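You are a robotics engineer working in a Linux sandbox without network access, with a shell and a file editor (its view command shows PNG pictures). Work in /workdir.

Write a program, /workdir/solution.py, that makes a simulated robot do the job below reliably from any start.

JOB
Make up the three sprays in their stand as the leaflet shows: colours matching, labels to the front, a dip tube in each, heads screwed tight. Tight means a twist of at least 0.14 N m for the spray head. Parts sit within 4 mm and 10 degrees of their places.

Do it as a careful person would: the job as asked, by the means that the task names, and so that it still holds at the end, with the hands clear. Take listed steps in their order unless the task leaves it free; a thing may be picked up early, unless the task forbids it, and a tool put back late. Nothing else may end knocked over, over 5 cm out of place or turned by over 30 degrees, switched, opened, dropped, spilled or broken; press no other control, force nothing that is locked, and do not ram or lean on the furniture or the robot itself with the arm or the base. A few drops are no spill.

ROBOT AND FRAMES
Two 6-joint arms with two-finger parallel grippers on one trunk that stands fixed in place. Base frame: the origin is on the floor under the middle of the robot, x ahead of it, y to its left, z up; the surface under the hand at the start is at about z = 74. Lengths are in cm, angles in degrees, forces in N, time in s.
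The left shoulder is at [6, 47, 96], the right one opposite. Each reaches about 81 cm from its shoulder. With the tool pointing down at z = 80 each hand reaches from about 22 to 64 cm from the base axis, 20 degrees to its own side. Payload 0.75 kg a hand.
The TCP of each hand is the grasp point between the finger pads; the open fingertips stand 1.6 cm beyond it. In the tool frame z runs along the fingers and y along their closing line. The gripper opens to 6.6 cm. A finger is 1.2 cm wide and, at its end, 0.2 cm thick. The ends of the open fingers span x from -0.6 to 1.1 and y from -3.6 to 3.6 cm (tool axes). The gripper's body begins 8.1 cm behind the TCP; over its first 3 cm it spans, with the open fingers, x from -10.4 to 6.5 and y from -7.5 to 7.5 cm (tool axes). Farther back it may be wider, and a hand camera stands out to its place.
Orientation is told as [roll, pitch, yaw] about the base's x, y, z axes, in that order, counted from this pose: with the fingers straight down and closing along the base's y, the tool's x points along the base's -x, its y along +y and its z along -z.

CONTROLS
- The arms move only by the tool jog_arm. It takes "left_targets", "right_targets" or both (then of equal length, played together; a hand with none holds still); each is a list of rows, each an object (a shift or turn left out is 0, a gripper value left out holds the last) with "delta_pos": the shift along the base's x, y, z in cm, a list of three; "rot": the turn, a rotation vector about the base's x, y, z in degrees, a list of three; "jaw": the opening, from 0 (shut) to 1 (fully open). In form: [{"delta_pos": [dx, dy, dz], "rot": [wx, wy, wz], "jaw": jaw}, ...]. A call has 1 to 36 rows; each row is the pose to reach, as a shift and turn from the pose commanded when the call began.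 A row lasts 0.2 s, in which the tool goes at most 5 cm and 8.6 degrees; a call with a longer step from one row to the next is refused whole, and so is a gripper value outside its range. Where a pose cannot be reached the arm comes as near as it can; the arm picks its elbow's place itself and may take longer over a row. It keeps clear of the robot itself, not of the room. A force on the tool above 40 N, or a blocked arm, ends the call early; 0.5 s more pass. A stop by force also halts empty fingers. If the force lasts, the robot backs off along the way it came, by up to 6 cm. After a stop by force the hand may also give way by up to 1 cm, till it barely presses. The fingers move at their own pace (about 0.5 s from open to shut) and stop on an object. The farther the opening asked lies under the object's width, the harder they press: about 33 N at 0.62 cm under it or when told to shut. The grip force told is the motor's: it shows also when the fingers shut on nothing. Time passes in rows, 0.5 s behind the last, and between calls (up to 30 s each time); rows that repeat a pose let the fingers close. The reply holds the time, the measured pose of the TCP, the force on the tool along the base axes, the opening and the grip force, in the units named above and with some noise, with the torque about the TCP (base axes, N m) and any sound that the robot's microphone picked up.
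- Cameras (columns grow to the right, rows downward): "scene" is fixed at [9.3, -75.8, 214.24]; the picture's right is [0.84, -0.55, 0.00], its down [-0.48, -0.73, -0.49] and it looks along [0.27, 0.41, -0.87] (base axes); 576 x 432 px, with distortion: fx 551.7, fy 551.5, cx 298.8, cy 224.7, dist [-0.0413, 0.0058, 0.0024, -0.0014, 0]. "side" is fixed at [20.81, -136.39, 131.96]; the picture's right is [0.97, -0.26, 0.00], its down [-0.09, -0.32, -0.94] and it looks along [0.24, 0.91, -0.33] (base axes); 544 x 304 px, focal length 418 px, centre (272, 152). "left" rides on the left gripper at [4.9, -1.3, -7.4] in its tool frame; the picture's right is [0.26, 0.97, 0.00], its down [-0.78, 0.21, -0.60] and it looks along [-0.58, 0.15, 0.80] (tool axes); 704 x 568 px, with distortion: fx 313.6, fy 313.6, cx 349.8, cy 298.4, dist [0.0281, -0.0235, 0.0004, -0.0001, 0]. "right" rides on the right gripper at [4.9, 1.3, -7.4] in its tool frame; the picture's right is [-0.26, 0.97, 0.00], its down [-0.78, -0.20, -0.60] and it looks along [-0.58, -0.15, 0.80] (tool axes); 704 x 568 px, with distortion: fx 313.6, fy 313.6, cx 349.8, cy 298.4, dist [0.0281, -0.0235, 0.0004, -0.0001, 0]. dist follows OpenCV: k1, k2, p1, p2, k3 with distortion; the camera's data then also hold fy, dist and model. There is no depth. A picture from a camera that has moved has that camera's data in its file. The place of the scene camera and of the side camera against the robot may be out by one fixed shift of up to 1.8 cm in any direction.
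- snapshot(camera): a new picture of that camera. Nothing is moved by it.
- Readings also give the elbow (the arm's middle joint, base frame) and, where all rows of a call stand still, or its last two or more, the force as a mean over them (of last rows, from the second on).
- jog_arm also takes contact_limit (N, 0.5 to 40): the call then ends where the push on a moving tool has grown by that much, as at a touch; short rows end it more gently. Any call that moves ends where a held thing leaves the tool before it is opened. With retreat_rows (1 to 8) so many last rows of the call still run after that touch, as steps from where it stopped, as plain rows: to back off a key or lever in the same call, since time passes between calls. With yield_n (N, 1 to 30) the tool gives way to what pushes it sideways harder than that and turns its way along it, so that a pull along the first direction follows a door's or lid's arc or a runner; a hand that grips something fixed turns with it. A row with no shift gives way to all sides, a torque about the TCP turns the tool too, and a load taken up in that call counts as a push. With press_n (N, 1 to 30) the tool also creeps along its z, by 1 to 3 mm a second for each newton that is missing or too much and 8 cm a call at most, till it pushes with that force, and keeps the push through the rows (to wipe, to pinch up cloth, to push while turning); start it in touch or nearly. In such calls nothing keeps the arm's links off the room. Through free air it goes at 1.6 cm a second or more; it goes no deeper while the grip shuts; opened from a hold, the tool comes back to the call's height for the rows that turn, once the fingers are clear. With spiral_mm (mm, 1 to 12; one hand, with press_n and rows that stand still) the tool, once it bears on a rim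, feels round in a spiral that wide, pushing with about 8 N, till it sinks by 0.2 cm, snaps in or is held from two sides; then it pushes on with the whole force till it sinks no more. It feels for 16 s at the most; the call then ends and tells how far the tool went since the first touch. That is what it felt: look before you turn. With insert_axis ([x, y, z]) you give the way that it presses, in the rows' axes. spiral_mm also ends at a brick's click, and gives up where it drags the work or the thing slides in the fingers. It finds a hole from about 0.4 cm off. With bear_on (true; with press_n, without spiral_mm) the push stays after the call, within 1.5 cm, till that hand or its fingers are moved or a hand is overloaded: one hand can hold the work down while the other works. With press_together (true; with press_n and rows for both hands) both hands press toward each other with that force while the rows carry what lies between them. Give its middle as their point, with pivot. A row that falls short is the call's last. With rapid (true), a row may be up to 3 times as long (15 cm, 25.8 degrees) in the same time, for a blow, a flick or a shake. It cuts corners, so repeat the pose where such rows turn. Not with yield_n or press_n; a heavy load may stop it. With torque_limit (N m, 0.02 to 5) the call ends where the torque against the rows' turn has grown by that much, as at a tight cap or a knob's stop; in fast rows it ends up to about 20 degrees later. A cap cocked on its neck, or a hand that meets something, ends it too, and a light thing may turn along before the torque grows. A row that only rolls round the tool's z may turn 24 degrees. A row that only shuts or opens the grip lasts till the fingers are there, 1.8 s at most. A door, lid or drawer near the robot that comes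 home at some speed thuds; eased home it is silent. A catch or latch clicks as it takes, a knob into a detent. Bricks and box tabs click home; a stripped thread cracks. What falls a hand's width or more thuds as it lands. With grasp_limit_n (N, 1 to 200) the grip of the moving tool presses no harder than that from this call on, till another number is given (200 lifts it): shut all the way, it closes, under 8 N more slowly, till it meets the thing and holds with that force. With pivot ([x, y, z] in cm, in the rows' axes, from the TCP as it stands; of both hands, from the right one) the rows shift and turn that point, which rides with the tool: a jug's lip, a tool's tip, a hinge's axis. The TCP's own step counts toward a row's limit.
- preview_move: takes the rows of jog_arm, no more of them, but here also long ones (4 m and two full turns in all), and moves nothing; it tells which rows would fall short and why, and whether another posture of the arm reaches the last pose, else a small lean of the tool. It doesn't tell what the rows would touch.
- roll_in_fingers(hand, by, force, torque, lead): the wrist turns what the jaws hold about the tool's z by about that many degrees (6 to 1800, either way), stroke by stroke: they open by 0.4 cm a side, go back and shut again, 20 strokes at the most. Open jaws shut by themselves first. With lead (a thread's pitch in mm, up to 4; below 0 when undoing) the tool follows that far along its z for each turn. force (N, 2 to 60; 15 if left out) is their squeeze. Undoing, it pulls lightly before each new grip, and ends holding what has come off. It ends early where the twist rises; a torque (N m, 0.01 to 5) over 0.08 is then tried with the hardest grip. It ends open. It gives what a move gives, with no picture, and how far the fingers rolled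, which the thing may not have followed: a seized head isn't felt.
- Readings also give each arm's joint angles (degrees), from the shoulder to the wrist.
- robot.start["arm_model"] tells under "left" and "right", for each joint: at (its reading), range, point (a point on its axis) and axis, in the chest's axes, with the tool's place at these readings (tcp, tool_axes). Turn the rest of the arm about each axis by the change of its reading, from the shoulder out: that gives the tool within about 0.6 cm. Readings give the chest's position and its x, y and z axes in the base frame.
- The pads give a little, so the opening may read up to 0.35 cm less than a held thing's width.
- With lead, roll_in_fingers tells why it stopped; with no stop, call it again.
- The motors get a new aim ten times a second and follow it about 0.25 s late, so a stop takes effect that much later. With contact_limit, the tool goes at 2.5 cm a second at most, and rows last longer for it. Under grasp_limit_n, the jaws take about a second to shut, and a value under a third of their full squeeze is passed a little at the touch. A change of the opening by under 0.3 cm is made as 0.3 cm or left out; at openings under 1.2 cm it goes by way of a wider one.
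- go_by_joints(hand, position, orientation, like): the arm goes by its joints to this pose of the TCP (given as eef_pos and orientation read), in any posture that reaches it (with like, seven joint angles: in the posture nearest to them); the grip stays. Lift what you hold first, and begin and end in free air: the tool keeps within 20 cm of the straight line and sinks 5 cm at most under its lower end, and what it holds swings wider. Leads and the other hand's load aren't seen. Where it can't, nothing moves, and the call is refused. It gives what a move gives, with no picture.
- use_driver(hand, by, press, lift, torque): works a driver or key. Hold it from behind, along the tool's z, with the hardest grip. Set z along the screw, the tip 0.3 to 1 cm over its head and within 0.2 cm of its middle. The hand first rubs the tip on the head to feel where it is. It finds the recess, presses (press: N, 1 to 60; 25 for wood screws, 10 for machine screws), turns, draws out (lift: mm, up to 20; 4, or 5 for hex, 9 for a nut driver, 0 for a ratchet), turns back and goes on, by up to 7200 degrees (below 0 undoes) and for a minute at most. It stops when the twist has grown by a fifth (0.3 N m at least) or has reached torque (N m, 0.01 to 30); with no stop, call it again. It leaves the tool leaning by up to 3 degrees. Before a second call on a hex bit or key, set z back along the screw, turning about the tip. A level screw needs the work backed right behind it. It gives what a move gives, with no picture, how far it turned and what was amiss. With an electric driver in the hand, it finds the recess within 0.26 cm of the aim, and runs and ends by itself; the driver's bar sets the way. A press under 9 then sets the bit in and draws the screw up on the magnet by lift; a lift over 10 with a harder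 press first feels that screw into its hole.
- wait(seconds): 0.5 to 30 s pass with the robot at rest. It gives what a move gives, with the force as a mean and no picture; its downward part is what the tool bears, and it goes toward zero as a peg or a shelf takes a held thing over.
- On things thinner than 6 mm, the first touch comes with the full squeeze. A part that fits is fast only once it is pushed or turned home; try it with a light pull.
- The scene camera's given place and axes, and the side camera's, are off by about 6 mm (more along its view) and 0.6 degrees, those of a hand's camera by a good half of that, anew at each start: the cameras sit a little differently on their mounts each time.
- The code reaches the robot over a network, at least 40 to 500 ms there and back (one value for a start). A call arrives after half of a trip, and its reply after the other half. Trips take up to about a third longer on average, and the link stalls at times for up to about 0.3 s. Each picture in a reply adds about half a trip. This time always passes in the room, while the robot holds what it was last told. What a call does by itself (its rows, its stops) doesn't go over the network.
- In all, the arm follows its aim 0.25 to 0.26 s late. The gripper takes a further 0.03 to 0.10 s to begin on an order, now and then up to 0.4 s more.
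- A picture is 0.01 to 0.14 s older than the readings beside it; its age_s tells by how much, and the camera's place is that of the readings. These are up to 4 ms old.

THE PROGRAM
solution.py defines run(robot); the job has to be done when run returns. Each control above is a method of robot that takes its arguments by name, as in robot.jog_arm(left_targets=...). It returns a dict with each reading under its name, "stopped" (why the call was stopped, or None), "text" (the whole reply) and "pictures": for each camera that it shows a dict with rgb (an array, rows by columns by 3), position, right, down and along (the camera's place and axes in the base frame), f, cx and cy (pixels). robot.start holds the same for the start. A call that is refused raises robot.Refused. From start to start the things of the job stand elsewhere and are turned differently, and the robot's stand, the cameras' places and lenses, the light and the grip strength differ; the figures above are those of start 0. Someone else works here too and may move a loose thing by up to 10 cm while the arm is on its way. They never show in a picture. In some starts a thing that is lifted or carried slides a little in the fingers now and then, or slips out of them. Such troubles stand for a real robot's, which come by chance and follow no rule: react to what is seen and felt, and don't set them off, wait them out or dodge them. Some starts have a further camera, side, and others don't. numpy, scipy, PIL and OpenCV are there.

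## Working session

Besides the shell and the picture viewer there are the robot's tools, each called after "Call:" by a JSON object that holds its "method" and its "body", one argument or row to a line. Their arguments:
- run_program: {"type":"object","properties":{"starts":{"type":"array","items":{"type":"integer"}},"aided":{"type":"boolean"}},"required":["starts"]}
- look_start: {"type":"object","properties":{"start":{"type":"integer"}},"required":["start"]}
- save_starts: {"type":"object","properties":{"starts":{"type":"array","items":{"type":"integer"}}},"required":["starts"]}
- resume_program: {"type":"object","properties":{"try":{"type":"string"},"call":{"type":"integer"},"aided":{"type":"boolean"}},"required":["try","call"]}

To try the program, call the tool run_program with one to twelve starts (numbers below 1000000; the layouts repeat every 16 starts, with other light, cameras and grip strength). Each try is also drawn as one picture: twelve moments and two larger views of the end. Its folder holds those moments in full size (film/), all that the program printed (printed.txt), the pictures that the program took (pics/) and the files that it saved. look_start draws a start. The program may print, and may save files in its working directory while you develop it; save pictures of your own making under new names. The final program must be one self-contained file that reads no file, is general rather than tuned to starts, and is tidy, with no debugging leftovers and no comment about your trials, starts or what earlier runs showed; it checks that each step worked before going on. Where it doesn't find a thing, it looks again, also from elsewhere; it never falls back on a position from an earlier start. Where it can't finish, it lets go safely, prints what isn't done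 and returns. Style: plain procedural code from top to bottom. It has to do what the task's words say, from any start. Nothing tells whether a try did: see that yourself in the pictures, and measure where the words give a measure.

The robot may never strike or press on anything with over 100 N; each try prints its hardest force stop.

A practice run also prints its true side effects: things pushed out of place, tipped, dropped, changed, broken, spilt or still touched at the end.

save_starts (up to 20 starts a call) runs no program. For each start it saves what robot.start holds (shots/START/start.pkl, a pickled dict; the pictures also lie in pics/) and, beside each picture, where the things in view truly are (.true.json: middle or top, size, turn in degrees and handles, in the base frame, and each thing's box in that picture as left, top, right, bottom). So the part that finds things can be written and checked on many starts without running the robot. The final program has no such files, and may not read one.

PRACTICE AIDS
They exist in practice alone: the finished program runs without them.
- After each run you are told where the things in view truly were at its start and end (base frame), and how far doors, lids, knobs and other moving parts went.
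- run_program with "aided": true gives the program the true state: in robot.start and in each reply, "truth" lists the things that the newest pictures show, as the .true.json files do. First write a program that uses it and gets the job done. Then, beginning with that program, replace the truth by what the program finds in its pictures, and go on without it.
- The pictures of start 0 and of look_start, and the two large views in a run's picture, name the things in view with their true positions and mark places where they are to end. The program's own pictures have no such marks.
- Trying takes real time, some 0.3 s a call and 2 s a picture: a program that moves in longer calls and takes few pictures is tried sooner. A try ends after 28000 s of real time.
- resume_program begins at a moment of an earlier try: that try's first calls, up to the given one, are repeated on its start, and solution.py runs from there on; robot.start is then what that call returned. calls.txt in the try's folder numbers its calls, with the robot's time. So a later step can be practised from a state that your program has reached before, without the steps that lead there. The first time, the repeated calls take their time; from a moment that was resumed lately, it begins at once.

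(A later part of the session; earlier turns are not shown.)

```bash
cd /workdir; ls; wc -l src/*.py dev/*.py; cat dev/mk.sh; cat dev/aid.py
```

```text
dev
m.png
m2.png
m3.png
m_head.png
m_scene0.png
m_scene1.png
m_tube.png
pics
runs
shots
solution.py
src
start0
   132 src/p1_geom.py
   126 src/p2_shapes.py
   145 src/p3_world.py
   189 src/p4_vision.py
   214 src/p5_motion.py
   111 src/p6_look.py
   203 src/p6s_survey.py
   289 src/p7_handle.py
   243 src/p8_job.py
     8 dev/_r.py
    10 dev/a1.py
    28 dev/a2.py
    31 dev/a3.py
    26 dev/a4.py
    43 dev/a5.py
     9 dev/a6.py
    17 dev/a7.py
    51 dev/aid.py
    29 dev/b1.py
    34 dev/ba1.py
    28 dev/ba2.py
    59 dev/ba3.py
    15 dev/ba4.py
    23 dev/ba5.py
    31 dev/base0.py
    52 dev/base1.py
    38 dev/calbottle.py
    23 dev/calfinger.py
    29 dev/calhead.py
    18 dev/calstand.py
    14 dev/d1.py
    18 dev/d2.py
    25 dev/d3.py
    16 dev/d4.py
    14 dev/d5.py
    18 dev/d6.py
     8 dev/d7.py
    29 dev/e1.py
    38 dev/e2.py
    73 dev/e3.py
    17 dev/e4.py
    16 dev/e5.py
    15 dev/e6.py
    13 dev/e7.py
     8 dev/e8.py
    42 dev/kin.py
    18 dev/lab1.py
    14 dev/lay.py
    34 dev/lm.py
    33 dev/mock.py
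    56 dev/models0.py
    15 dev/mont.py
    49 dev/off.py
    13 dev/res.py
    32 dev/shp.py
    35 dev/sv1.py
     4 dev/sv2.py
    22 dev/t1.py
   133 dev/vis0.py
  3076 total
#!/bin/bash
cd /workdir; cat src/p*.py dev/aid.py "$@" > solution.py; python3 -m pyflakes solution.py 2>/dev/null; python3 -c "import ast;ast.parse(open('solution.py').read())"
# ---- development aids
import pickle, time, traceback, zlib
np.set_printoptions(precision=2, suppress=True, linewidth=200)
LOG=[]; NOTES=[]
def P(p,o=(0,0,0)): return shift(*p)@turn(2,o[2])@turn(1,o[1])@turn(0,o[0])@DOWN
def save():
    pickle.dump(LOG,open('log.pkl','wb')); open('notes.txt','w').write('\n'.join(NOTES)+'\n')
def tpose(t):
    M=shift(t['centre'][0],t['centre'][1],t['foot_top_z'][0])@turn(2,t['yaw'])
    return M@shift(0.83) if t['name']=='spray head' else M
KIND={'spray stand':'stand','refill bottle':'bottle','dip tube':'tube','spray head':'head'}
def note(*a):
    s='c%s t%.0f '%(getattr(state['robot'],'n',0),state['reading']['time_s'])+' '.join(map(str,a)); NOTES.append(s)
    if a[0]=='TROUBLE': print(s[:150]); NOTES.append(traceback.format_exc(limit=-6))
    if a[0] in('lowered','placed') and state.get('truth'): NOTES.append('        '+terr(a[1]))
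    if state.get('echo'): print(s)
def snap_model(): return dict(nodes={n:{k:v for k,v in d.items() if k not in('parts','balls','skin')}|({'tints':np.median(d['tints'],0)[None].repeat(300,0)} if 'tints' in d else {}) for n,d in nodes.items()},cov=state['cov'].copy(),slack=dict(state['slack']),more={k:state[k] for k in('heights','free','surveys') if k in state})
class Spy:
    """logs the pictures with the model as it stood before each"""
    def __init__(s,robot): s.r=robot; s.start=robot.start; s.Refused=robot.Refused; s.n=0
    def __getattr__(s,k):
        def f(**a):
            r=getattr(s.r,k)(**a); s.n+=1
            if r.get('truth') is not None: state['truth']=r['truth']
            if r.get('stopped'): note('STOP',r['stopped'][:150])
            for l in r['text'].split('\n'):
                if any(w in l for w in('thud','crack','click','heard','sound')): note('SOUND',l[:150])
            if k=='snapshot':
                pic=dict(r['pictures'][a['camera']]); pic['jpg']=cv2.imencode('.jpg',pic.pop('rgb')[...,::-1],[cv2.IMWRITE_JPEG_QUALITY,96,cv2.IMWRITE_JPEG_SAMPLING_FACTOR,cv2.IMWRITE_JPEG_SAMPLING_FACTOR_444])[1]
                f=__import__('sys')._getframe(); tag=[]
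                while f and f.f_code.co_name!='run': tag.append(f.f_code.co_name); f=f.f_back
                LOG.append(dict(tag='<'.join(t for t in tag if t not in('f','photograph','look','<listcomp>','work','next_step','go','carry')),cam=a['camera'],pic=pic,read={k:v for k,v in state['reading'].items() if k not in('pictures','arm_model')},truth=r.get('truth'),model=snap_model(),call=s.n))
            return r
        return f
_look=look
def look(h):
    F=_look(h); LOG[-1]['fits']={n:(f['count'],round(float(f['share']),2),round(f['surprise'],1)) for n,f in F.items() if f}
    NOTES.append('   #%d c%d %s %s: '%(len(LOG)-1,LOG[-1]['call'],h[0],LOG[-1]['tag'])+' '.join('%s(%d %.2f %.1f)'%(''.join(w[0] for w in n.split()),*f) for n,f in LOG[-1]['fits'].items()))
    return F
def go(robot): work(robot)
def run(robot):
    begin(Spy(robot)); t0=time.process_time()
    try: go(state['robot'])
    except Exception as e:
        traceback.print_exc(limit=-4); NOTES.append(traceback.format_exc())
    finally: print('end t%.0f cpu%.0f calls%d pics%d'%(state['reading']['time_s'],time.process_time()-t0,state['robot'].n,len(LOG))); LOG.append(dict(tag='end',cam=None,model=snap_model())); save()
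def terr(n):
    T=[t for t in state['truth'] if KIND.get(t['name'])==nodes[n]['kind']]
    if not T: return 'no truth'
    mid={'stand':(0,0,2.1),'bottle':(0,0,7.1),'tube':(0,0,7.2),'head':(-.83,0,3.5)}[nodes[n]['kind']]; c=apply(world(n),mid)
    t=min(T,key=lambda t:norm(c-t['centre'])); return 'true %s y%s t%s z%s | est-true %s y%.1f t%.1f'%(t['centre'],t['yaw'],t['tilt'],t['foot_top_z'],c-t['centre'],wrap(heading(world(n)[:3,0])-t['yaw']),lean(world(n)[:3,2]))
```

```bash
cd /workdir; cat src/p1_geom.py src/p2_shapes.py src/p3_world.py
```

```text
"""Make up three sprays in their stand: bottles first, then dip tubes, then spray heads.

Lengths are in cm and angles in degrees. A pose is a 4 x 4 matrix.
"""
import heapq
import itertools
import math

import cv2
import numpy as np
from numpy.linalg import inv, norm
from scipy import ndimage
from scipy.spatial import ConvexHull
from scipy.spatial.distance import cdist

# ---------------------------------------------------------------- geometry

TABLE = 74.0
HANDS = ("left", "right")
OTHER = {"left": "right", "right": "left"}
SHOULDER = {"left": np.array([6.0, 47.0, 96.0]), "right": np.array([6.0, -47.0, 96.0])}
MIRROR = {"left": np.array([-1.0, 1, 1, -1, 1, -1]), "right": np.ones(6)}
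UPPER_ARM, FOREARM, WRIST = math.hypot(30, 6), 30.0, 20.0
CRANK = math.degrees(math.atan2(6, 30))
JOINT_LOW = np.array([-150.0, -70, CRANK + 18, -165, 18, -170])
JOINT_HIGH = np.array([150.0, 68, 160, 165, 123, 170])
DOWN = np.diag([-1.0, 1, -1, 1])
FLANGE = np.array([[0.0, 0, 1, WRIST], [0, 1, 0, 0], [-1, 0, 0, 0], [0, 0, 0, 1]])
EYE = np.eye(4)


def shift(x=0.0, y=0.0, z=0.0):
    pose = np.eye(4)
    pose[:3, 3] = x, y, z
    return pose


def turn(axis, angle):
    """A turn about axis 0, 1 or 2; for an array of angles, an array of poses."""
    angle = np.radians(angle)
    pose = np.zeros(np.shape(angle) + (4, 4))
    i, j = (axis + 1) % 3, (axis + 2) % 3
    pose[..., axis, axis] = pose[..., 3, 3] = 1
    pose[..., i, i] = pose[..., j, j] = np.cos(angle)
    pose[..., j, i] = np.sin(angle)
    pose[..., i, j] = -pose[..., j, i]
    return pose


def nudge(step):
    """The pose for a rotation vector followed by a shift (six numbers)."""
    pose = shift(*step[3:])
    pose[:3, :3] = cv2.Rodrigues(np.radians(np.asarray(step[:3], float)))[0]
    return pose


def rotation_vector(rotation):
    sines = np.array([rotation[2, 1] - rotation[1, 2], rotation[0, 2] - rotation[2, 0], rotation[1, 0] - rotation[0, 1]])
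    if np.trace(rotation) > 2.99:
        return np.degrees(sines / 2)
    return np.degrees(cv2.Rodrigues(np.ascontiguousarray(rotation))[0][:, 0])


def difference(first, second):
    """The nudge that takes the first pose to the second, in the first one's axes."""
    pose = inv(first) @ second
    return np.r_[rotation_vector(pose[:3, :3]), pose[:3, 3]]


def adjoint(pose):
    """Takes a small nudge in the axes of pose to the axes that pose is given in."""
    rotation, out = pose[:3, :3], np.zeros((6, 6))
    out[:3, :3] = out[3:, 3:] = rotation
    out[3:, :3] = np.cross(pose[:3, 3], rotation.T).T * np.pi / 180
    return out


def apply(pose, points):
    return np.asarray(points, float) @ pose[:3, :3].T + pose[:3, 3]


def wrap(angle):
    return (angle + 180) % 360 - 180


def flat(points):
    """Places on the table as complex numbers."""
    return points[..., 0] + 1j * points[..., 1]


def heading(vector):
    return np.degrees(np.arctan2(vector[..., 1], vector[..., 0]))


def lean(vector):
    """The angle between a unit vector and straight up."""
    return np.degrees(np.arccos(np.clip(vector[..., 2], -1, 1)))


def ramp(x, zero, one):
    return np.clip((x - zero) / (one - zero), 0, 1)


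def arm_frames(hand, joints):
    """The frames of the six joints and of the tool, for one posture or an array of them."""
    q = np.moveaxis(np.asarray(joints) * MIRROR[hand], -1, 0)
    frames = [shift(*SHOULDER[hand]) @ turn(2, q[0])]
    for step in (turn(1, q[1]), shift(6, 0, 30) @ turn(1, q[2] - 90), shift(20) @ turn(0, q[3]),
                 shift(10) @ turn(1, q[4]), turn(0, q[5]), FLANGE):
        frames.append(frames[-1] @ step)
    return frames


def forward(hand, joints):
    return arm_frames(hand, joints)[-1]


def inverse(hand, pose):
    """The joint angles that put the tool at a pose or an array of poses; NaN where it is too far."""
    wrist = pose[..., :3, 3] - WRIST * pose[..., :3, 2] - SHOULDER[hand]
    span = norm(wrist, axis=-1)
    span = np.where((span > 10) & (span < UPPER_ARM + FOREARM), span, np.nan)
    inner = np.arccos((UPPER_ARM ** 2 + span ** 2 - FOREARM ** 2) / (2 * UPPER_ARM * span))
    q1 = heading(wrist)
    q2 = np.degrees(np.arccos(wrist[..., 2] / span) - inner) - CRANK
    q3 = np.degrees(np.arccos((span ** 2 - UPPER_ARM ** 2 - FOREARM ** 2) / (2 * UPPER_ARM * FOREARM))) + CRANK
    rest = turn(1, 90 - q2 - q3) @ turn(2, -q1) @ pose @ inv(FLANGE)
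    bends = (np.arctan2(rest[..., 1, 0], -rest[..., 2, 0]), np.arccos(np.clip(rest[..., 0, 0], -1, 1)),
             np.arctan2(rest[..., 0, 1], rest[..., 0, 2]))
    return np.stack([q1, q2, q3, *np.degrees(bends)], -1) * MIRROR[hand]


# ---------------------------------------------------------------- shapes
# A shape is a list of convex parts, each with the paint that its outline is recognised by.

KINDS = ("stand", "bottle", "head", "tube")
COLOURS = ("blue", "green", "pink")
PITCH = 11.2
POCKET_FLOOR, POCKET_TOP = 1.2, 4.2
BOTTLE_HEIGHT, TUBE_FLANGE = 14.2, 13.25
HEAD_LOOSE, HEAD_TIGHT, THREAD = 13.4, 12.6, 720.0


def part(points, paint, labelled=False):
    points = np.asarray(points, float)
    low, high = points.min(0), points.max(0)
    return {"points": points, "paint": paint, "labelled": labelled, "middle": (low + high) / 2, "half": (high - low) / 2,
            "planes": np.unique(ConvexHull(points).equations.round(5), axis=0)}


def box(xs, ys, zs):
    return np.array(list(itertools.product(xs, ys, zs)), float)


def lathe(*sections, count=32):
    """Points round the z axis; a section is (z, radius) or (z, x radius, y radius, squareness)."""
    angles = np.arange(count) * 2 * np.pi / count
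    circle = np.c_[np.cos(angles), np.sin(angles)]
    rings = []
    for z, *size in sections:
        rx, ry, power = size if len(size) == 3 else (size[0], size[0], 2)
        rings.append(np.c_[np.sign(circle) * abs(circle) ** (2 / power) * (rx, ry), np.full(count, z)])
    return np.vstack(rings)


def slab(profile, half_width, radius):
    """An outline in the x-z plane, drawn out along y, with rounded edges."""
    corners = np.array(profile, float)
    sides = np.roll(corners, -1, 0) - corners
    normals = np.c_[sides[:, 1], -sides[:, 0]] / norm(sides, axis=1)[:, None]
    mitres = normals + np.roll(normals, 1, 0)
    core = corners - radius * mitres / (mitres * normals).sum(1)[:, None]
    ball = np.delete(box(*[(-1, 0, 1)] * 3), 13, 0)
    ball *= radius / norm(ball, axis=1)[:, None]
    return np.vstack([ball + (x, y, z) for x, z in core for y in (radius - half_width, half_width - radius)])


def stand_shape():
    """x runs from the blue pocket to the pink one; the front, with the colour patches, faces -y."""
    parts = [part(box(np.linspace(-15.8, 15.8, 17), (-4, 4), (0.2, 1.05)), "grey")]
    for x, colour in zip((-PITCH, 0, PITCH), COLOURS):
        walls = np.vstack([box((-3.7, 3.7), (-2.55, 2.55), [POCKET_FLOOR]), box((-3.44, 3.44), (-2.34, 2.34), [4.15])])
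        parts.append(part(walls + (x, 0, 0), "grey"))
        parts.append(part(box((x - 2.59, x + 2.59), (-2.58, -2.49), (1.87, 3.44)), colour))
    return parts


def bottle_shape(colour):
    """The origin is under the middle of the foot; the front label faces -y."""
    body = lathe((0, 2.68, 1.63, 3), (0.17, 2.94, 1.89, 3), (8.26, 2.94, 1.89, 3), (9.28, 2.67, 1.9, 2.8),
                 (11.12, 2.01, 1.79, 2.3), (12.25, 1.37))
    return [part(body, colour, True), part(lathe((12.15, 1.29), (BOTTLE_HEIGHT, 1.29)), colour)]


def tube_shape():
    return [part(lathe((TUBE_FLANGE, 1.19), (13.41, 1.19)), "white"), part(lathe((13.41, 0.59), (14.4, 0.59), count=20), "white"),
            part(lathe((5.4, 0.26), (TUBE_FLANGE, 0.26), count=12), "white"), part(lathe((0, 0.26), (5.4, 0.26), count=12), "white")]


def head_shape(colour):
    """The origin is under the middle of the collar; the nozzle points along -x."""
    profile = [(3.7, 3.47), (2.56, 6.13), (1.75, 6.63), (-3.95, 7.0), (-3.93, 4.93), (-1.19, 3.97)]
    return [part(lathe((0, 1.72), (2.8, 1.72), (3.3, 1.26)), colour), part(lathe((3.2, 1.16), (4.4, 1.16), count=24), colour),
            part(slab(profile, 1.15, 0.36), colour),
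            part(slab([(-3.9, 5.22), (-3.9, 6.72), (-5.17, 6.72), (-5.17, 5.22)], 0.74, 0.2), "white"),
            part(box((-3.9, -2.4), (-0.65, 0.65), (0.5, 4.8)), None)]


FINGER = [part([(0.83, 0, 1.5), (-0.16, 0, 1.5), (0.83, 0.16, 1.5), (-0.16, 0.16, 1.5),
                (-2.02, 0.49, -4), (1.8, 1.91, -3), (-2.02, 1.99, -4), (1.8, 0.49, -3)], "black"),
          part(lathe((0.8, 2.05), (3.8, 2.05), count=12)[:, [0, 2, 1]] + (0.9, 0, -5.55), None),
          part(np.vstack([box([0.9], (0.8, 3.8), [-5.5]), box([-3.4], (0.7, 4.5), [-7]), box([-2], (0.5, 2), [-4])]), None)]
PALM = part(np.vstack([box((-10.4, 6.5), (-7.5, 7.5), (-8.1, -11)), box((-5, 5), (-5, 5), [-24])]), None)


def finger_shape(gap):
    return [{"paint": piece["paint"], "points": (piece["points"] + (0, gap / 2, 0)) * (1, side, 1),
             "planes": (piece["planes"] - np.outer(piece["planes"][:, 1], (0, 0, 0, gap / 2))) * (1, side, 1, 1)}
            for side in (-1, 1) for piece in FINGER]


def shape_of(kind, colour=None):
    if kind == "stand":
        return stand_shape()
    if kind == "tube":
        return tube_shape()
    return bottle_shape(colour) if kind == "bottle" else head_shape(colour)


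def hand_balls(gap):
    """Balls (x, y, z, radius) that cover a gripper, in its tool frame."""
    fingers = [(x, side * (gap / 2 + y), z, radius) for side in (-1, 1) for x, y, z, radius in
               ((0.33, 0.1, 1.1, 0.5), (0.3, 0.3, 0.2, 0.7), (0.2, 0.6, -1.2, 1.1), (0, 1.1, -3, 1.8), (0, 1.9, -5.5, 2.6))]
    body = [(x, y, -9.6, 1.6) for x in (-9, -6, -3, 0, 2.5, 5) for y in (-6, -3, 0, 3, 6) if x > -7 or abs(y) < 4]
    return np.array(fingers + body + [(4.9, 0, -7.4, 1.6), (-7, 0, -12.5, 3), (0, 0, -13, 5), (0, 0, -17, 4), (0, 0, -20, 4)])


def shape_balls(parts):
    """Small balls that fill the parts' bounding boxes."""
    balls = []
    for piece in parts:
        radius = min(0.8, piece["half"].min())
        spans = [np.linspace(-h, h, 1 + math.ceil(h - 0.2)) if h > 0.2 else [0] for h in piece["half"] - radius]
        balls += [(*(piece["middle"] + point), radius) for point in box(*spans)]
    return np.array(balls)


def shape_skin(parts, paint, count=150):
    """Points spread over the parts of one paint, and normals as long as the area that each stands for."""
    hulls = [ConvexHull(piece["points"]) for piece in parts if piece["paint"] == paint]
    corners = np.vstack([hull.points[hull.simplices] for hull in hulls])
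    normals = np.vstack([hull.equations[:, :3] for hull in hulls])
    areas = np.cumsum(norm(np.cross(corners[:, 1] - corners[:, 0], corners[:, 2] - corners[:, 0]), axis=1) / 2)
    chosen = np.searchsorted(areas, (np.arange(count) + 0.5) / count * areas[-1])
    shares = np.random.default_rng(0).dirichlet((1, 1, 1), count)
    return (corners[chosen] * shares[:, :, None]).sum(1), normals[chosen] * areas[-1] / count


# ---------------------------------------------------------------- world model
# Every node (arm, hand, camera, thing) has a pose in its parent and six error terms in one
# covariance matrix, so that a picture corrects the things and the arms together.

nodes = {}
state = {}
JOINT_DOUBT = (0.8, 0.6, 0.6, 3.0, 1.8, 3.2)
HAND_DOUBT = np.array([0.3, 0.3, 0.3, 0.1, 0.1, 0.12])


class Trouble(Exception):
    """A step did not work; the job looks again and goes on."""


def add_node(name, parent, pose, doubt, **more):
    if name not in nodes:
        nodes[name] = {"slot": slice(len(state["cov"]), len(state["cov"]) + 6)}
        state["cov"] = np.pad(state["cov"], (0, 6))
    nodes[name].update(more)
    reset_node(name, parent, pose, doubt)


def reset_node(name, parent, pose, doubt):
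    slot = nodes[name]["slot"]
    nodes[name].update(parent=parent, pose=pose)
    state["cov"][slot] = state["cov"][:, slot] = 0
    add_doubt(name, doubt)


def add_doubt(name, doubt):
    slot = nodes[name]["slot"]
    state["cov"][slot, slot] += np.diag(np.square(doubt))


def world(name):
    return EYE if name is None else world(nodes[name]["parent"]) @ nodes[name]["pose"]


def lineage(name):
    return [] if name is None else [name] + lineage(nodes[name]["parent"])


def sensitivity(name, frame):
    """How the error terms move a node, as a nudge in the axes of frame."""
    out = np.zeros((6, len(state["cov"])))
    for link in lineage(name):
        node = nodes[link]
        if "offset" in node:
            frames = arm_frames(node["hand"], joints(node["hand"]) + node["offset"])
            axes = [adjoint(inv(frame) @ joint)[:, axis] for joint, axis in zip(frames, (2, 1, 1, 0, 1, 0))]
            out[:, node["slot"]] = np.array(axes).T * MIRROR[node["hand"]]
        else:
            out[:, node["slot"]] = adjoint(inv(frame) @ world(link))
    return out


def relative_sensitivity(name, base):
    frame = world(name)
    return sensitivity(name, frame) - sensitivity(base, frame)


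def correct(sense, prior, step, posterior):
    """Spread a measured step, whose covariance went from prior to posterior, over all nodes."""
    gain = state["cov"] @ sense.T @ inv(prior)
    change = gain @ step
    cov = state["cov"] - gain @ (prior - posterior) @ gain.T
    state["cov"] = (cov + cov.T) / 2
    for node in nodes.values():
        if "offset" in node:
            node["offset"] = node["offset"] + change[node["slot"]]
            node["pose"] = forward(node["hand"], joints(node["hand"]) + node["offset"])
        else:
            node["pose"] = node["pose"] @ nudge(change[node["slot"]])


def constrain(name, base, pose, doubt):
    """Tell the model that a node lies at pose in base, give or take doubt."""
    sense = relative_sensitivity(name, base)
    prior = sense @ state["cov"] @ sense.T + 1e-8 * np.eye(6)
    gain = prior @ inv(prior + np.diag(np.square(doubt)))
    correct(sense, prior, gain @ difference(inv(world(base)) @ world(name), pose), prior - gain @ prior)


def reparent(name, parent):
    """Hand a node over to another parent, keeping its place and what is known of it."""
    mix = np.eye(len(state["cov"]))
    mix[nodes[name]["slot"]] = relative_sensitivity(name, parent)
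    state["cov"] = mix @ state["cov"] @ mix.T
    nodes[name].update(pose=inv(world(parent)) @ world(name), parent=parent)


def things(kind=None):
    """The things whose places are known."""
    return [name for name, node in nodes.items() if "kind" in node and kind in (None, node["kind"])
            and all(nodes[link].get("found", True) for link in lineage(name))]


def family(name):
    return [other for other in things() if name in lineage(other)]


def held(hand):
    return next((name for name in things() if nodes[name]["parent"] == hand), None)


def joints(hand):
    return np.array(state["reading"][hand + "_joint angles"])[[0, 1, 3, 4, 5, 6]]


def finger_gap(hand):
    return state["reading"][hand + "_finger_gap"]


def take_reading(reply):
    """Follow the arms' readings; what was known of a hand's small errors fades as it moves."""
    state["reading"] = reply
    for hand in HANDS:
        arm, node = nodes[hand + " arm"], nodes[hand]
        pose = forward(hand, joints(hand) + arm["offset"])
        moved = difference(arm["pose"], pose)
        keep = math.exp(-norm(moved[:3]) / 150 - norm(moved[3:]) / 40)
        arm["pose"], node["pose"] = pose, nudge(keep * difference(EYE, node["pose"]))
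        state["cov"][node["slot"]] *= keep
        state["cov"][:, node["slot"]] *= keep
        add_doubt(hand, HAND_DOUBT * math.sqrt(1 - keep ** 2))


def camera_pose(picture):
    pose = shift(*picture["position"])
    left, _, right = np.linalg.svd(np.array([picture["right"], picture["down"], picture["along"]]).T)
    pose[:3, :3] = left @ right
    return pose


def begin(robot):
    nodes.clear()
    state.update(robot=robot, reading=robot.start, cov=np.zeros((0, 0)), slack={hand: np.zeros(6) for hand in HANDS},
                 chance=np.random.default_rng(0), heights=np.zeros(CHART_SIZE), surveys=0)
    for hand in HANDS:
        pose = forward(hand, joints(hand))
        add_node(hand + " arm", None, pose, JOINT_DOUBT, hand=hand, offset=np.zeros(6))
        add_node(hand, hand + " arm", EYE, HAND_DOUBT)
        add_node(hand + " camera", hand, inv(pose) @ camera_pose(robot.start["pictures"][hand]), (0.3,) * 6)
```

```bash
cd /workdir; cat src/p4_vision.py src/p5_motion.py
```

```text
# ---------------------------------------------------------------- fitting shapes to pictures

TABLE_COLOUR = np.array([207.0, 200.0, 175.0])


def make_view(hand, picture):
    """A picture without distortion, its colours balanced on the table top."""
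    lens = np.array([[picture["f"], 0, picture["cx"]], [0, picture.get("fy", picture["f"]), picture["cy"]], [0, 0, 1]])
    rgb = picture["rgb"]
    maps = cv2.initUndistortRectifyMap(lens, np.array(picture.get("dist", [0.0] * 5)), None, lens, rgb.shape[1::-1], cv2.CV_32FC1)
    rgb = cv2.remap(rgb, *maps, cv2.INTER_CUBIC, borderMode=cv2.BORDER_REPLICATE)
    view = {"hand": hand, "camera": hand + " camera", "lens": lens, "reading": state["reading"], "image": rgb}
    pixels, seen = locate(view, box(np.arange(24, 60, 1.5), np.arange(-50, 42, 1.5), [TABLE]))
    colours = sample(cv2.blur(rgb, (3, 3)), pixels[seen]) + 1.0
    colours = colours[colours[:, 1] > 90]
    tints, node = np.log(colours / colours[:, 1:2] / TABLE_COLOUR * 200), nodes[view["camera"]]
    if "tints" not in node:
        node["tints"] = tints[colours[:, 1] >= np.median(colours[:, 1])]
    beige = norm(tints - np.median(node["tints"], 0), axis=1) < 0.05
    node["tints"] = np.vstack([node["tints"], tints[beige & (colours.max(1) < 245)]])[-5000:]
    level = np.percentile(colours[beige, 1], 65) if beige.sum() > 15 else 200
    image = rgb * np.float32(200 / level / np.exp(np.median(node["tints"], 0)))
    view["image"] = cv2.GaussianBlur(np.where(rgb > 250, image.max(-1, keepdims=True), image), (0, 0), 0.7)
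    return view


def project(view, points):
    return points[:, :2] / points[:, 2:] * np.diag(view["lens"])[:2] + view["lens"][:2, 2]


def in_picture(view, pixels, border=5):
    return ((pixels > border) & (pixels < np.array(view["image"].shape[1::-1]) - 1 - border)).all(1)


def locate(view, points):
    """The pixels of points of the base frame, and which of them lie in the picture."""
    points = apply(inv(world(view["camera"])), points)
    pixels = project(view, np.c_[points[:, :2], np.maximum(points[:, 2], 1)])
    return pixels, (points[:, 2] > 1) & in_picture(view, pixels)


def sample(image, pixels):
    return np.stack([ndimage.map_coordinates(image[..., k], [pixels[..., 1], pixels[..., 0]], order=1, mode="nearest")
                     for k in range(3)], -1)


def likeness(paint, colours):
    """How much each colour looks like the paint, from 0 to 1."""
    red, green, blue = np.moveaxis(colours, -1, 0) / (colours.max(-1) + 12)
    cool = blue - red
    if paint == "green":
        return ramp(green - np.maximum(red, 1.03 * blue), 0.06, 0.2)
    if paint == "blue":
        return ramp(cool, 0.33, 0.5) * ramp(blue - green, 0.03, 0.12)
    if paint == "pink":
        return ramp(red - green, 0.12, 0.25) * ramp(blue - green, -0.02, 0.05)
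    if paint == "grey":
        return ramp(cool, -0.07, 0.02) * ramp(cool, 0.5, 0.35) * ramp(abs(2 * green - red - blue), 0.3, 0.18) * ramp(colours[..., 0], 190, 160)
    if paint == "table":
        return ramp(cool, -0.06, -0.1) * ramp(cool, -0.27, -0.22) * ramp(abs(green - red + 0.03), 0.08, 0.05) * ramp(colours[..., 1], 70, 100)
    if paint == "table or wood":
        return ramp(cool, -0.06, -0.1) * ramp(green - blue, 0, 0.05) * ramp(red - green, -0.05, 0) * ramp(colours[..., 0], 60, 90)
    if paint == "white":
        return ramp(cool, -0.13, -0.08) * ramp(cool, 0.13, 0.07) * ramp(abs(green - red), 0.12, 0.07) * ramp(colours[..., 1], 70, 110)
    return ramp(colours.max(-1), 105, 75) * ramp(np.ptp(colours, axis=-1), 30, 15)


def strength(paint, colours):
    """A measure that falls where the paint ends."""
    if paint == "white":
        return -400 * np.ptp(colours, axis=-1) / (colours.max(-1) + 12) - 80 * ramp(colours.max(-1), 110, 50)
    return colours @ {"green": (-0.5, 1, -0.5), "blue": (-1, 0, 1), "pink": (0.5, -1, 0.5), "grey": (-1, 0, 0), "black": (0, -1, 0)}[paint]


def silhouette(view, piece, pose):
    """The corners of a part's outline in the picture: their numbers and their pixels."""
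    points = apply(pose, piece["points"])
    ahead = np.flatnonzero(points[:, 2] > 0.8)
    if len(ahead) < 3:
        return None
    pixels = project(view, points[ahead])
    order = cv2.convexHull(pixels.astype(np.float32), returnPoints=False)[:, 0]
    return (ahead[order], pixels[order]) if len(order) > 2 else None


def depth_inside(polygon, pixels):
    sides = np.roll(polygon, -1, 0) - polygon
    normals = np.c_[sides[:, 1], -sides[:, 0]] / (norm(sides, axis=1)[:, None] + 1e-9)
    return -(pixels @ normals.T - (normals * polygon).sum(1)).max(1)


def entry_depth(piece, pose, rays):
    normals = piece["planes"][:, :3] @ pose[:3, :3].T
    slopes = rays @ normals.T
    return np.where(slopes < -1e-9, (normals @ pose[:3, 3] - piece["planes"][:, 3]) / np.minimum(slopes, -1e-9), -np.inf).max(1)


def screens(view, without=()):
    """Every part that may hide something in this view, with its pose in the camera and its silhouette."""
    to_camera = inv(world(view["camera"]))
    shapes = [(nodes[name]["parts"], name) for name in things() if name not in without]
    shapes += [(finger_shape(finger_gap(hand)), hand) for hand in HANDS if hand not in without]
    placed = [(piece, to_camera @ world(name)) for parts, name in shapes for piece in parts]
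    placed += [(PALM, to_camera @ world(OTHER[view["hand"]]))]
    return [(piece, pose, shape[1]) for piece, pose in placed if (shape := silhouette(view, piece, pose))]


def outline(view, parts, pose, others, margin=3.0, spacing=4.0):
    """Points along the visible outline of a shape: part, point, pixel and outward normal of each."""
    shapes = [silhouette(view, piece, pose) for piece in parts]
    rows = [np.zeros((0, 8))]
    for k, (piece, shape) in enumerate(zip(parts, shapes)):
        if shape and piece["paint"]:
            corners, pixels = piece["points"][shape[0]], shape[1]
            sides = np.roll(pixels, -1, 0) - pixels
            lengths = norm(sides, axis=1) + 1e-9
            ends = np.cumsum(lengths)
            along = np.arange(spacing / 2, min(ends[-1], 20000), spacing)
            first = np.searchsorted(ends, along)
            second = (first + 1) % len(pixels)
            share = (1 - (ends[first] - along) / lengths[first])[:, None]
            depths = apply(pose, corners)[:, 2:]
            deep_share = share * depths[first] / (share * depths[first] + (1 - share) * depths[second])
            rows.append(np.c_[np.full(len(along), k), corners[first] + deep_share * (corners[second] - corners[first]),
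                              pixels[first] + share * sides[first], (sides[:, ::-1] * (1, -1) / lengths[:, None])[first]])
    rows = np.vstack(rows)
    rows = rows[in_picture(view, rows[:, 4:6])]
    owner, points, pixels, normals = rows[:, 0].astype(int), rows[:, 1:4], rows[:, 4:6], rows[:, 6:]
    paints = np.array([str(piece["paint"]) for piece in parts])[owner]
    on_label = np.array([piece.get("labelled", False) for piece in parts])[owner] & (abs(points - (0, 0, 6)) < (2.5, 9, 2.9)).all(1)
    in_camera, shown = apply(pose, points), ~on_label
    covers = [(piece, pose, shape[1], k, 1.5, 0) for k, (piece, shape) in enumerate(zip(parts, shapes)) if shape]
    for piece, place, polygon, k, step, slack in covers + [(*other, -1, 0, margin) for other in others]:
        near = shown & (owner != k) & ((pixels > polygon.min(0) - 20) & (pixels < polygon.max(0) + 20)).all(1)
        if near.any():
            near[near] = depth_inside(polygon, (pixels + step * normals)[near]) > -slack
            behind = entry_depth(piece, place, in_camera[near] / in_camera[near, 2:]) > in_camera[near, 2] - 0.05
            shown[near] = behind & (paints[near] != piece["paint"])
    in_camera = in_camera[shown]
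    pull = np.c_[normals[shown], -(normals[shown] * in_camera[:, :2]).sum(1) / in_camera[:, 2]]
    pull = (pull * view["lens"][0, 0] / in_camera[:, 2:]) @ pose[:3, :3]
    return {"part": owner[shown], "paint": paints[shown], "pixel": pixels[shown], "normal": normals[shown],
            "slope": np.c_[np.cross(points[shown], pull) * np.pi / 180, pull]}


def find_edges(view, marks, reach):
    """For each outline point, how far along its normal the paint ends, and how clearly."""
    steps = np.arange(-reach - 4, reach + 5.0)
    colours = sample(view["image"], marks["pixel"][:, None] + steps[:, None] * marks["normal"][:, None])
    offsets, weights = np.zeros((2, len(colours)))
    inner = np.arange(4, len(steps) - 4)
    for paint in set(marks["paint"]):
        chosen = marks["paint"] == paint
        like, level = likeness(paint, colours[chosen]), strength(paint, colours[chosen])
        if paint == "white":
            like = np.interp(level, (-85, -58, -28), (0, 0.4, 1.8))
        change = sum(like[:, inner - k] - like[:, inner + k] for k in (2, 3, 4)) / 3
        before, fall, after = (level[:, inner + k - 1] - level[:, inner + k + 1] for k in (-1, 0, 1))
        score = ramp(change, 0.2, 0.6) * ramp(fall, 3, 20) * (fall >= np.maximum(before, after))
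        best = np.arange(len(score)), (score * (1 - 0.4 * (steps[inner] / reach) ** 2) * (1 + 0.002 * fall)).argmax(1)
        fine = 0.5 * (after - before)[best] / np.maximum((2 * fall - before - after)[best], 1e-6)
        offsets[chosen], weights[chosen] = steps[inner][best[1]] + np.clip(fine, -1, 1), score[best]
    return offsets, weights


def fit(view, parts, expected, prior, others, reach=36):
    """Fit a shape's outline to the picture; expected is its pose in the camera, prior the covariance of that."""
    pose = expected
    slopes = outline(view, parts, pose, others)["slope"]
    if len(slopes) < 12:
        return None
    reach = min(reach, 5 + 2.5 * np.sqrt(np.percentile(((slopes @ prior) * slopes).sum(1), 80)))
    stiffness = inv(prior)
    for reach in [r for r in (36, 26, 18, 13, 9, 6) if r <= reach + 2] + [4, 3, 3]:
        marks = outline(view, parts, pose, others, 3 + reach / 3)
        offsets, weights = find_edges(view, marks, reach)
        slopes, step, scale = marks["slope"], np.zeros(6), max(0.8, reach / 3)
        pull = stiffness @ difference(expected, pose)
        for width, power in ((2, 1), (1, 1), (1, 2), (1, 2), (1, 2)):
            trust = weights / (1 + ((offsets - slopes @ step) / (scale * width)) ** 2) ** power / (2 * scale) ** 2
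            information = slopes.T @ (slopes * trust[:, None]) + stiffness
            step = np.linalg.solve(information, slopes.T @ (trust * offsets) - pull)
        pose = pose @ nudge(step)
    good = (weights > 0.2) & (abs(offsets - slopes @ step) < 1.5)
    step, missed = difference(expected, pose), np.where(marks["paint"] == "white", 0.5, 1)[~good].sum()
    return {"pose": pose, "step": step, "cov": inv(information), "count": len(good), "good": good.sum(), "missed": missed,
            "share": good.sum() / max(good.sum() + missed, 1), "surprise": math.sqrt(step @ stiffness @ step), "marks": marks, "hits": good}


# ---------------------------------------------------------------- motion

PLAY = np.array([0.2, 1.2, 0.35, 0.2, 0.2, 0.22])
JOINT_SWEEP = np.array([0.9, 0.9, 0.7, 0.3, 0.35, 0.15])
OPEN = 6.6
CHART_SIZE = (70, 150)
CELLS = box(15 + np.arange(CHART_SIZE[0]), np.arange(CHART_SIZE[1]) - 90, [TABLE])


def sag(q):
    """How far the joints hang behind their aim under the arm's weight."""
    reach = UPPER_ARM * math.sin(math.radians(q[1] + CRANK)) + FOREARM * math.sin(math.radians(q[1] + q[2]))
    return np.array([0, 0.037 * reach - 0.35, 0, 0, 0.15, 0])


def posture(hand, pose):
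    """The joint readings at which the tool truly is at a pose, or at each of an array of poses."""
    return inverse(hand, pose @ inv(nodes[hand]["pose"])) - nodes[hand + " arm"]["offset"]


def leeway(postures):
    """How far a posture stays from the joints' limits; below zero where it can't be reached."""
    return np.nan_to_num(np.minimum(postures - JOINT_LOW, JOINT_HIGH - postures).min(-1), nan=-99)


def load_balls(name, in_tool):
    balls = nodes[name]["balls"]
    return np.c_[apply(in_tool, balls[:, :3]), balls[:, 3]]


def carried(hand):
    return [load_balls(name, inv(world(hand)) @ world(name)) for name in things() if hand in lineage(name)]


def arm_balls(hand, postures, balls):
    """Centres and radii of the balls given in the tool frame, then of those that cover the arm."""
    frames = arm_frames(hand, np.atleast_2d(postures) + nodes[hand + " arm"]["offset"])
    tool = frames[6] @ nodes[hand]["pose"]
    centres = balls[:, :3] @ tool[:, :3, :3].transpose(0, 2, 1) + tool[:, None, :3, 3]
    shoulder, elbow, wrist = (frames[i][:, None, :3, 3] for i in (1, 2, 4))
    share = np.linspace(0, 0.85, 6)[:, None]
    links = [elbow + share * (wrist - elbow), elbow + share[1:] * (shoulder - elbow)]
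    return np.concatenate([centres] + links, 1), np.r_[balls[:, 3], np.full(11, 4.5)]


def cells_at(points):
    return tuple(np.clip(np.rint(points[..., k] - CELLS[0, k]), 0, CHART_SIZE[k] - 1).astype(int) for k in (0, 1))


def ground(points):
    return TABLE + state["heights"][cells_at(points)]


def room(centres, radii, ignore=()):
    """For each set of balls, the least distance to the table and to the things on it."""
    least = centres[..., 2] - radii - ground(centres) if TABLE not in ignore else np.full(centres.shape[:-1], 99.0)
    for name in things():
        if name in ignore or set(lineage(name)) & {*HANDS}:
            continue
        local = apply(inv(world(name)), centres)
        for piece in nodes[name]["parts"]:
            out = abs(local - piece["middle"]) - piece["half"]
            least = np.minimum(least, norm(np.maximum(out, 0), axis=-1) + np.minimum(out.max(-1), 0) - radii)
    return least.min(-1)


def clearance(hand, postures, balls, ignore=(), alone=False):
    centres, radii = arm_balls(hand, postures, balls)
    least = room(centres, radii, ignore)
    if not alone:
        other = OTHER[hand]
        far, far_radii = arm_balls(other, joints(other), np.vstack([hand_balls(OPEN)] + carried(other)))
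        apart = (cdist(centres.reshape(-1, 3), far[0]) - far_radii).min(1).reshape(len(centres), -1) - radii
        least = np.minimum(least, apart.min(1) - 2)
    return least


def sweep(first, second):
    return norm((second - first) * JOINT_SWEEP)


def route(hand, goal, margin=2.0):
    """Postures that lead to goal with room to spare, or None."""
    balls = np.vstack([hand_balls(finger_gap(hand))] + carried(hand))
    ends = np.array([joints(hand), goal])
    at_ends = clearance(hand, ends, balls)

    def is_clear(postures):
        from_ends = cdist(postures * JOINT_SWEEP, ends * JOINT_SWEEP)
        needed = np.minimum((at_ends - 0.25 + 0.15 * from_ends).min(1), margin)
        return clearance(hand, postures, balls) >= needed

    def between(first, second):
        return np.linspace(first, second, 2 + int(sweep(first, second) / 1.5))

    if is_clear(between(*ends)).all():
        return [goal]
    stops = []
    for pose in forward(hand, ends + nodes[hand + " arm"]["offset"]):
        inward = (SHOULDER[hand] - pose[:3, 3]) * (1, 1, 0) / norm((SHOULDER[hand] - pose[:3, 3])[:2])
        stops += [posture(hand, shift(*(back * inward + (0, 0, up))) @ pose) for up in (0, 3, 6, 10, 15, 20) for back in (0, 4, 10)]
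    stops = [q for q in stops if leeway(q) > 0]
    for spread in (6, 12, 25):
        guesses = np.linspace(*ends, 80) + state["chance"].normal(size=(80, 6)) * spread * (0.7, 1, 1, 1, 1.2, 1.5)
        stops += list(np.clip(guesses, JOINT_LOW + 2, JOINT_HIGH - 2))
        stops = [q for q, clear in zip(stops, is_clear(np.array(stops))) if clear]
        points = np.array([*ends, *stops])
        cost = cdist(points * JOINT_SWEEP, points * JOINT_SWEEP)
        queue, done, checks = [(0.0, 0.0, (0,))], set(), 0
        while queue and checks < 500:
            _, spent, path = heapq.heappop(queue)
            if path[-1] in done:
                continue
            checks += 1
            if len(path) > 1 and not is_clear(between(points[path[-2]], points[path[-1]])).all():
                continue
            if path[-1] == 1:
                return list(points[list(path[1:])])
            done.add(path[-1])
            for k in set(range(len(points))) - done:
                total = spent + cost[path[-1], k] + 3
                heapq.heappush(queue, (total + 1.5 * cost[k, 1], total, path + (k,)))
    return None


def jog(hand, postures, pace=4.0, gap=None, touch=False, **options):
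    """Drive the arm through postures at pace cm a row, leading each joint by its play.

    Returns why the robot stopped early, or None."""
    path = [joints(hand)]
    for q in postures:
        path += list(np.linspace(path[-1], q, 2 + int(sweep(path[-1], q) / 0.3))[1:])
    slack, aims = state["slack"][hand], []
    for before, q in zip(path[:1] + path, path):
        slack = np.clip(slack - 10 * (q - before), -PLAY, PLAY) if aims else slack
        aims.append(q - sag(q) - slack)
    poses, kept = forward(hand, np.array(aims)), [0]
    for k in range(2, len(aims)):
        step = difference(poses[kept[-1]], poses[k])
        if norm(forward(hand, path[k])[:3, 3] - forward(hand, path[kept[-1]])[:3, 3]) > pace \
                or norm(step[3:]) > 4.8 or norm(step[:3]) > 8.2 or sweep(path[kept[-1]], path[k]) > 2 * pace:
            kept.append(k - 1)
    kept.append(len(aims) - 1)
    for first in range(0, len(kept) - 1, 36):
        chunk = kept[first:first + 37]
        rows = [{"delta_pos": (poses[k] - poses[chunk[0]])[:3, 3].tolist(),
                 "rot": rotation_vector(poses[k][:3, :3] @ poses[chunk[0]][:3, :3].T).tolist()} for k in chunk[1:]]
        if gap is not None:
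            rows[0]["jaw"] = gap / OPEN
        reply = state["robot"].jog_arm(**{hand + "_targets": rows}, **options)
        take_reading(reply)
        if reply["stopped"] or "out of reach" in reply["text"]:
            state["slack"] = {side: -sag(joints(side)) for side in HANDS}
            return reply["stopped"] or "out of reach"
    moved = abs(joints(hand) - path[0]) > 0.25
    left_over = joints(hand) - sag(joints(hand)) - aims[-1]
    state["slack"][hand] = left_over if touch else np.where(moved, slack, np.clip(left_over, -PLAY, PLAY))
    return None


def straight(first, second):
    """Poses along the straight way between two poses of the tool."""
    step = difference(first, second)
    count = 1 + int(max(norm(step[3:]), norm(step[:3]) / 5))
    return np.array([first @ nudge(step * k / count) for k in range(1, count + 1)])


def follow(hand, poses, pace=2.0, **options):
    postures = posture(hand, poses)
    if leeway(postures).min() < -6 or any(sweep(*pair) > 12 for pair in zip([joints(hand), *postures], postures)):
        raise Trouble("the way is out of the %s arm's reach" % hand)
    return jog(hand, postures, pace, **options)


def slide(hand, pose, pace=2.0, **options):
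    return follow(hand, straight(world(hand), pose), pace, **options)


def settle(hand, pose, within=0.12, tries=4):
    """Go straight to pose and take out what the soft joints leave over."""
    for _ in range(tries):
        if slide(hand, pose):
            raise Trouble("the %s hand met something" % hand)
        error = difference(world(hand), pose)
        if norm(error[3:]) < within and norm(error[:3]) < 0.8:
            break


def travel(hand, pose, gap=None):
    """Go to a pose by a clear way."""
    goal = posture(hand, pose)
    postures = route(hand, goal) if leeway(goal) > -6 else None
    if postures is None:
        raise Trouble("no clear way for the %s hand" % hand)
    if jog(hand, postures, 2.5 if held(hand) else 4.0, gap):
        raise Trouble("the %s hand was stopped on its way" % hand)


def park(hand):
    parked = shift(28, SHOULDER[hand][1], 106) @ DOWN
    if norm(difference(world(hand), parked)[3:]) > 3:
        travel(hand, parked)


def relax(hand):
    """Take the aim back to where the hand is, so that it no longer pushes."""
    jog(hand, [joints(hand)])


def set_fingers(hand, gap, force=200):
    row = {"jaw": gap / OPEN}
    take_reading(state["robot"].jog_arm(**{hand + "_targets": [row] * 3}, grasp_limit_n=force))
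```

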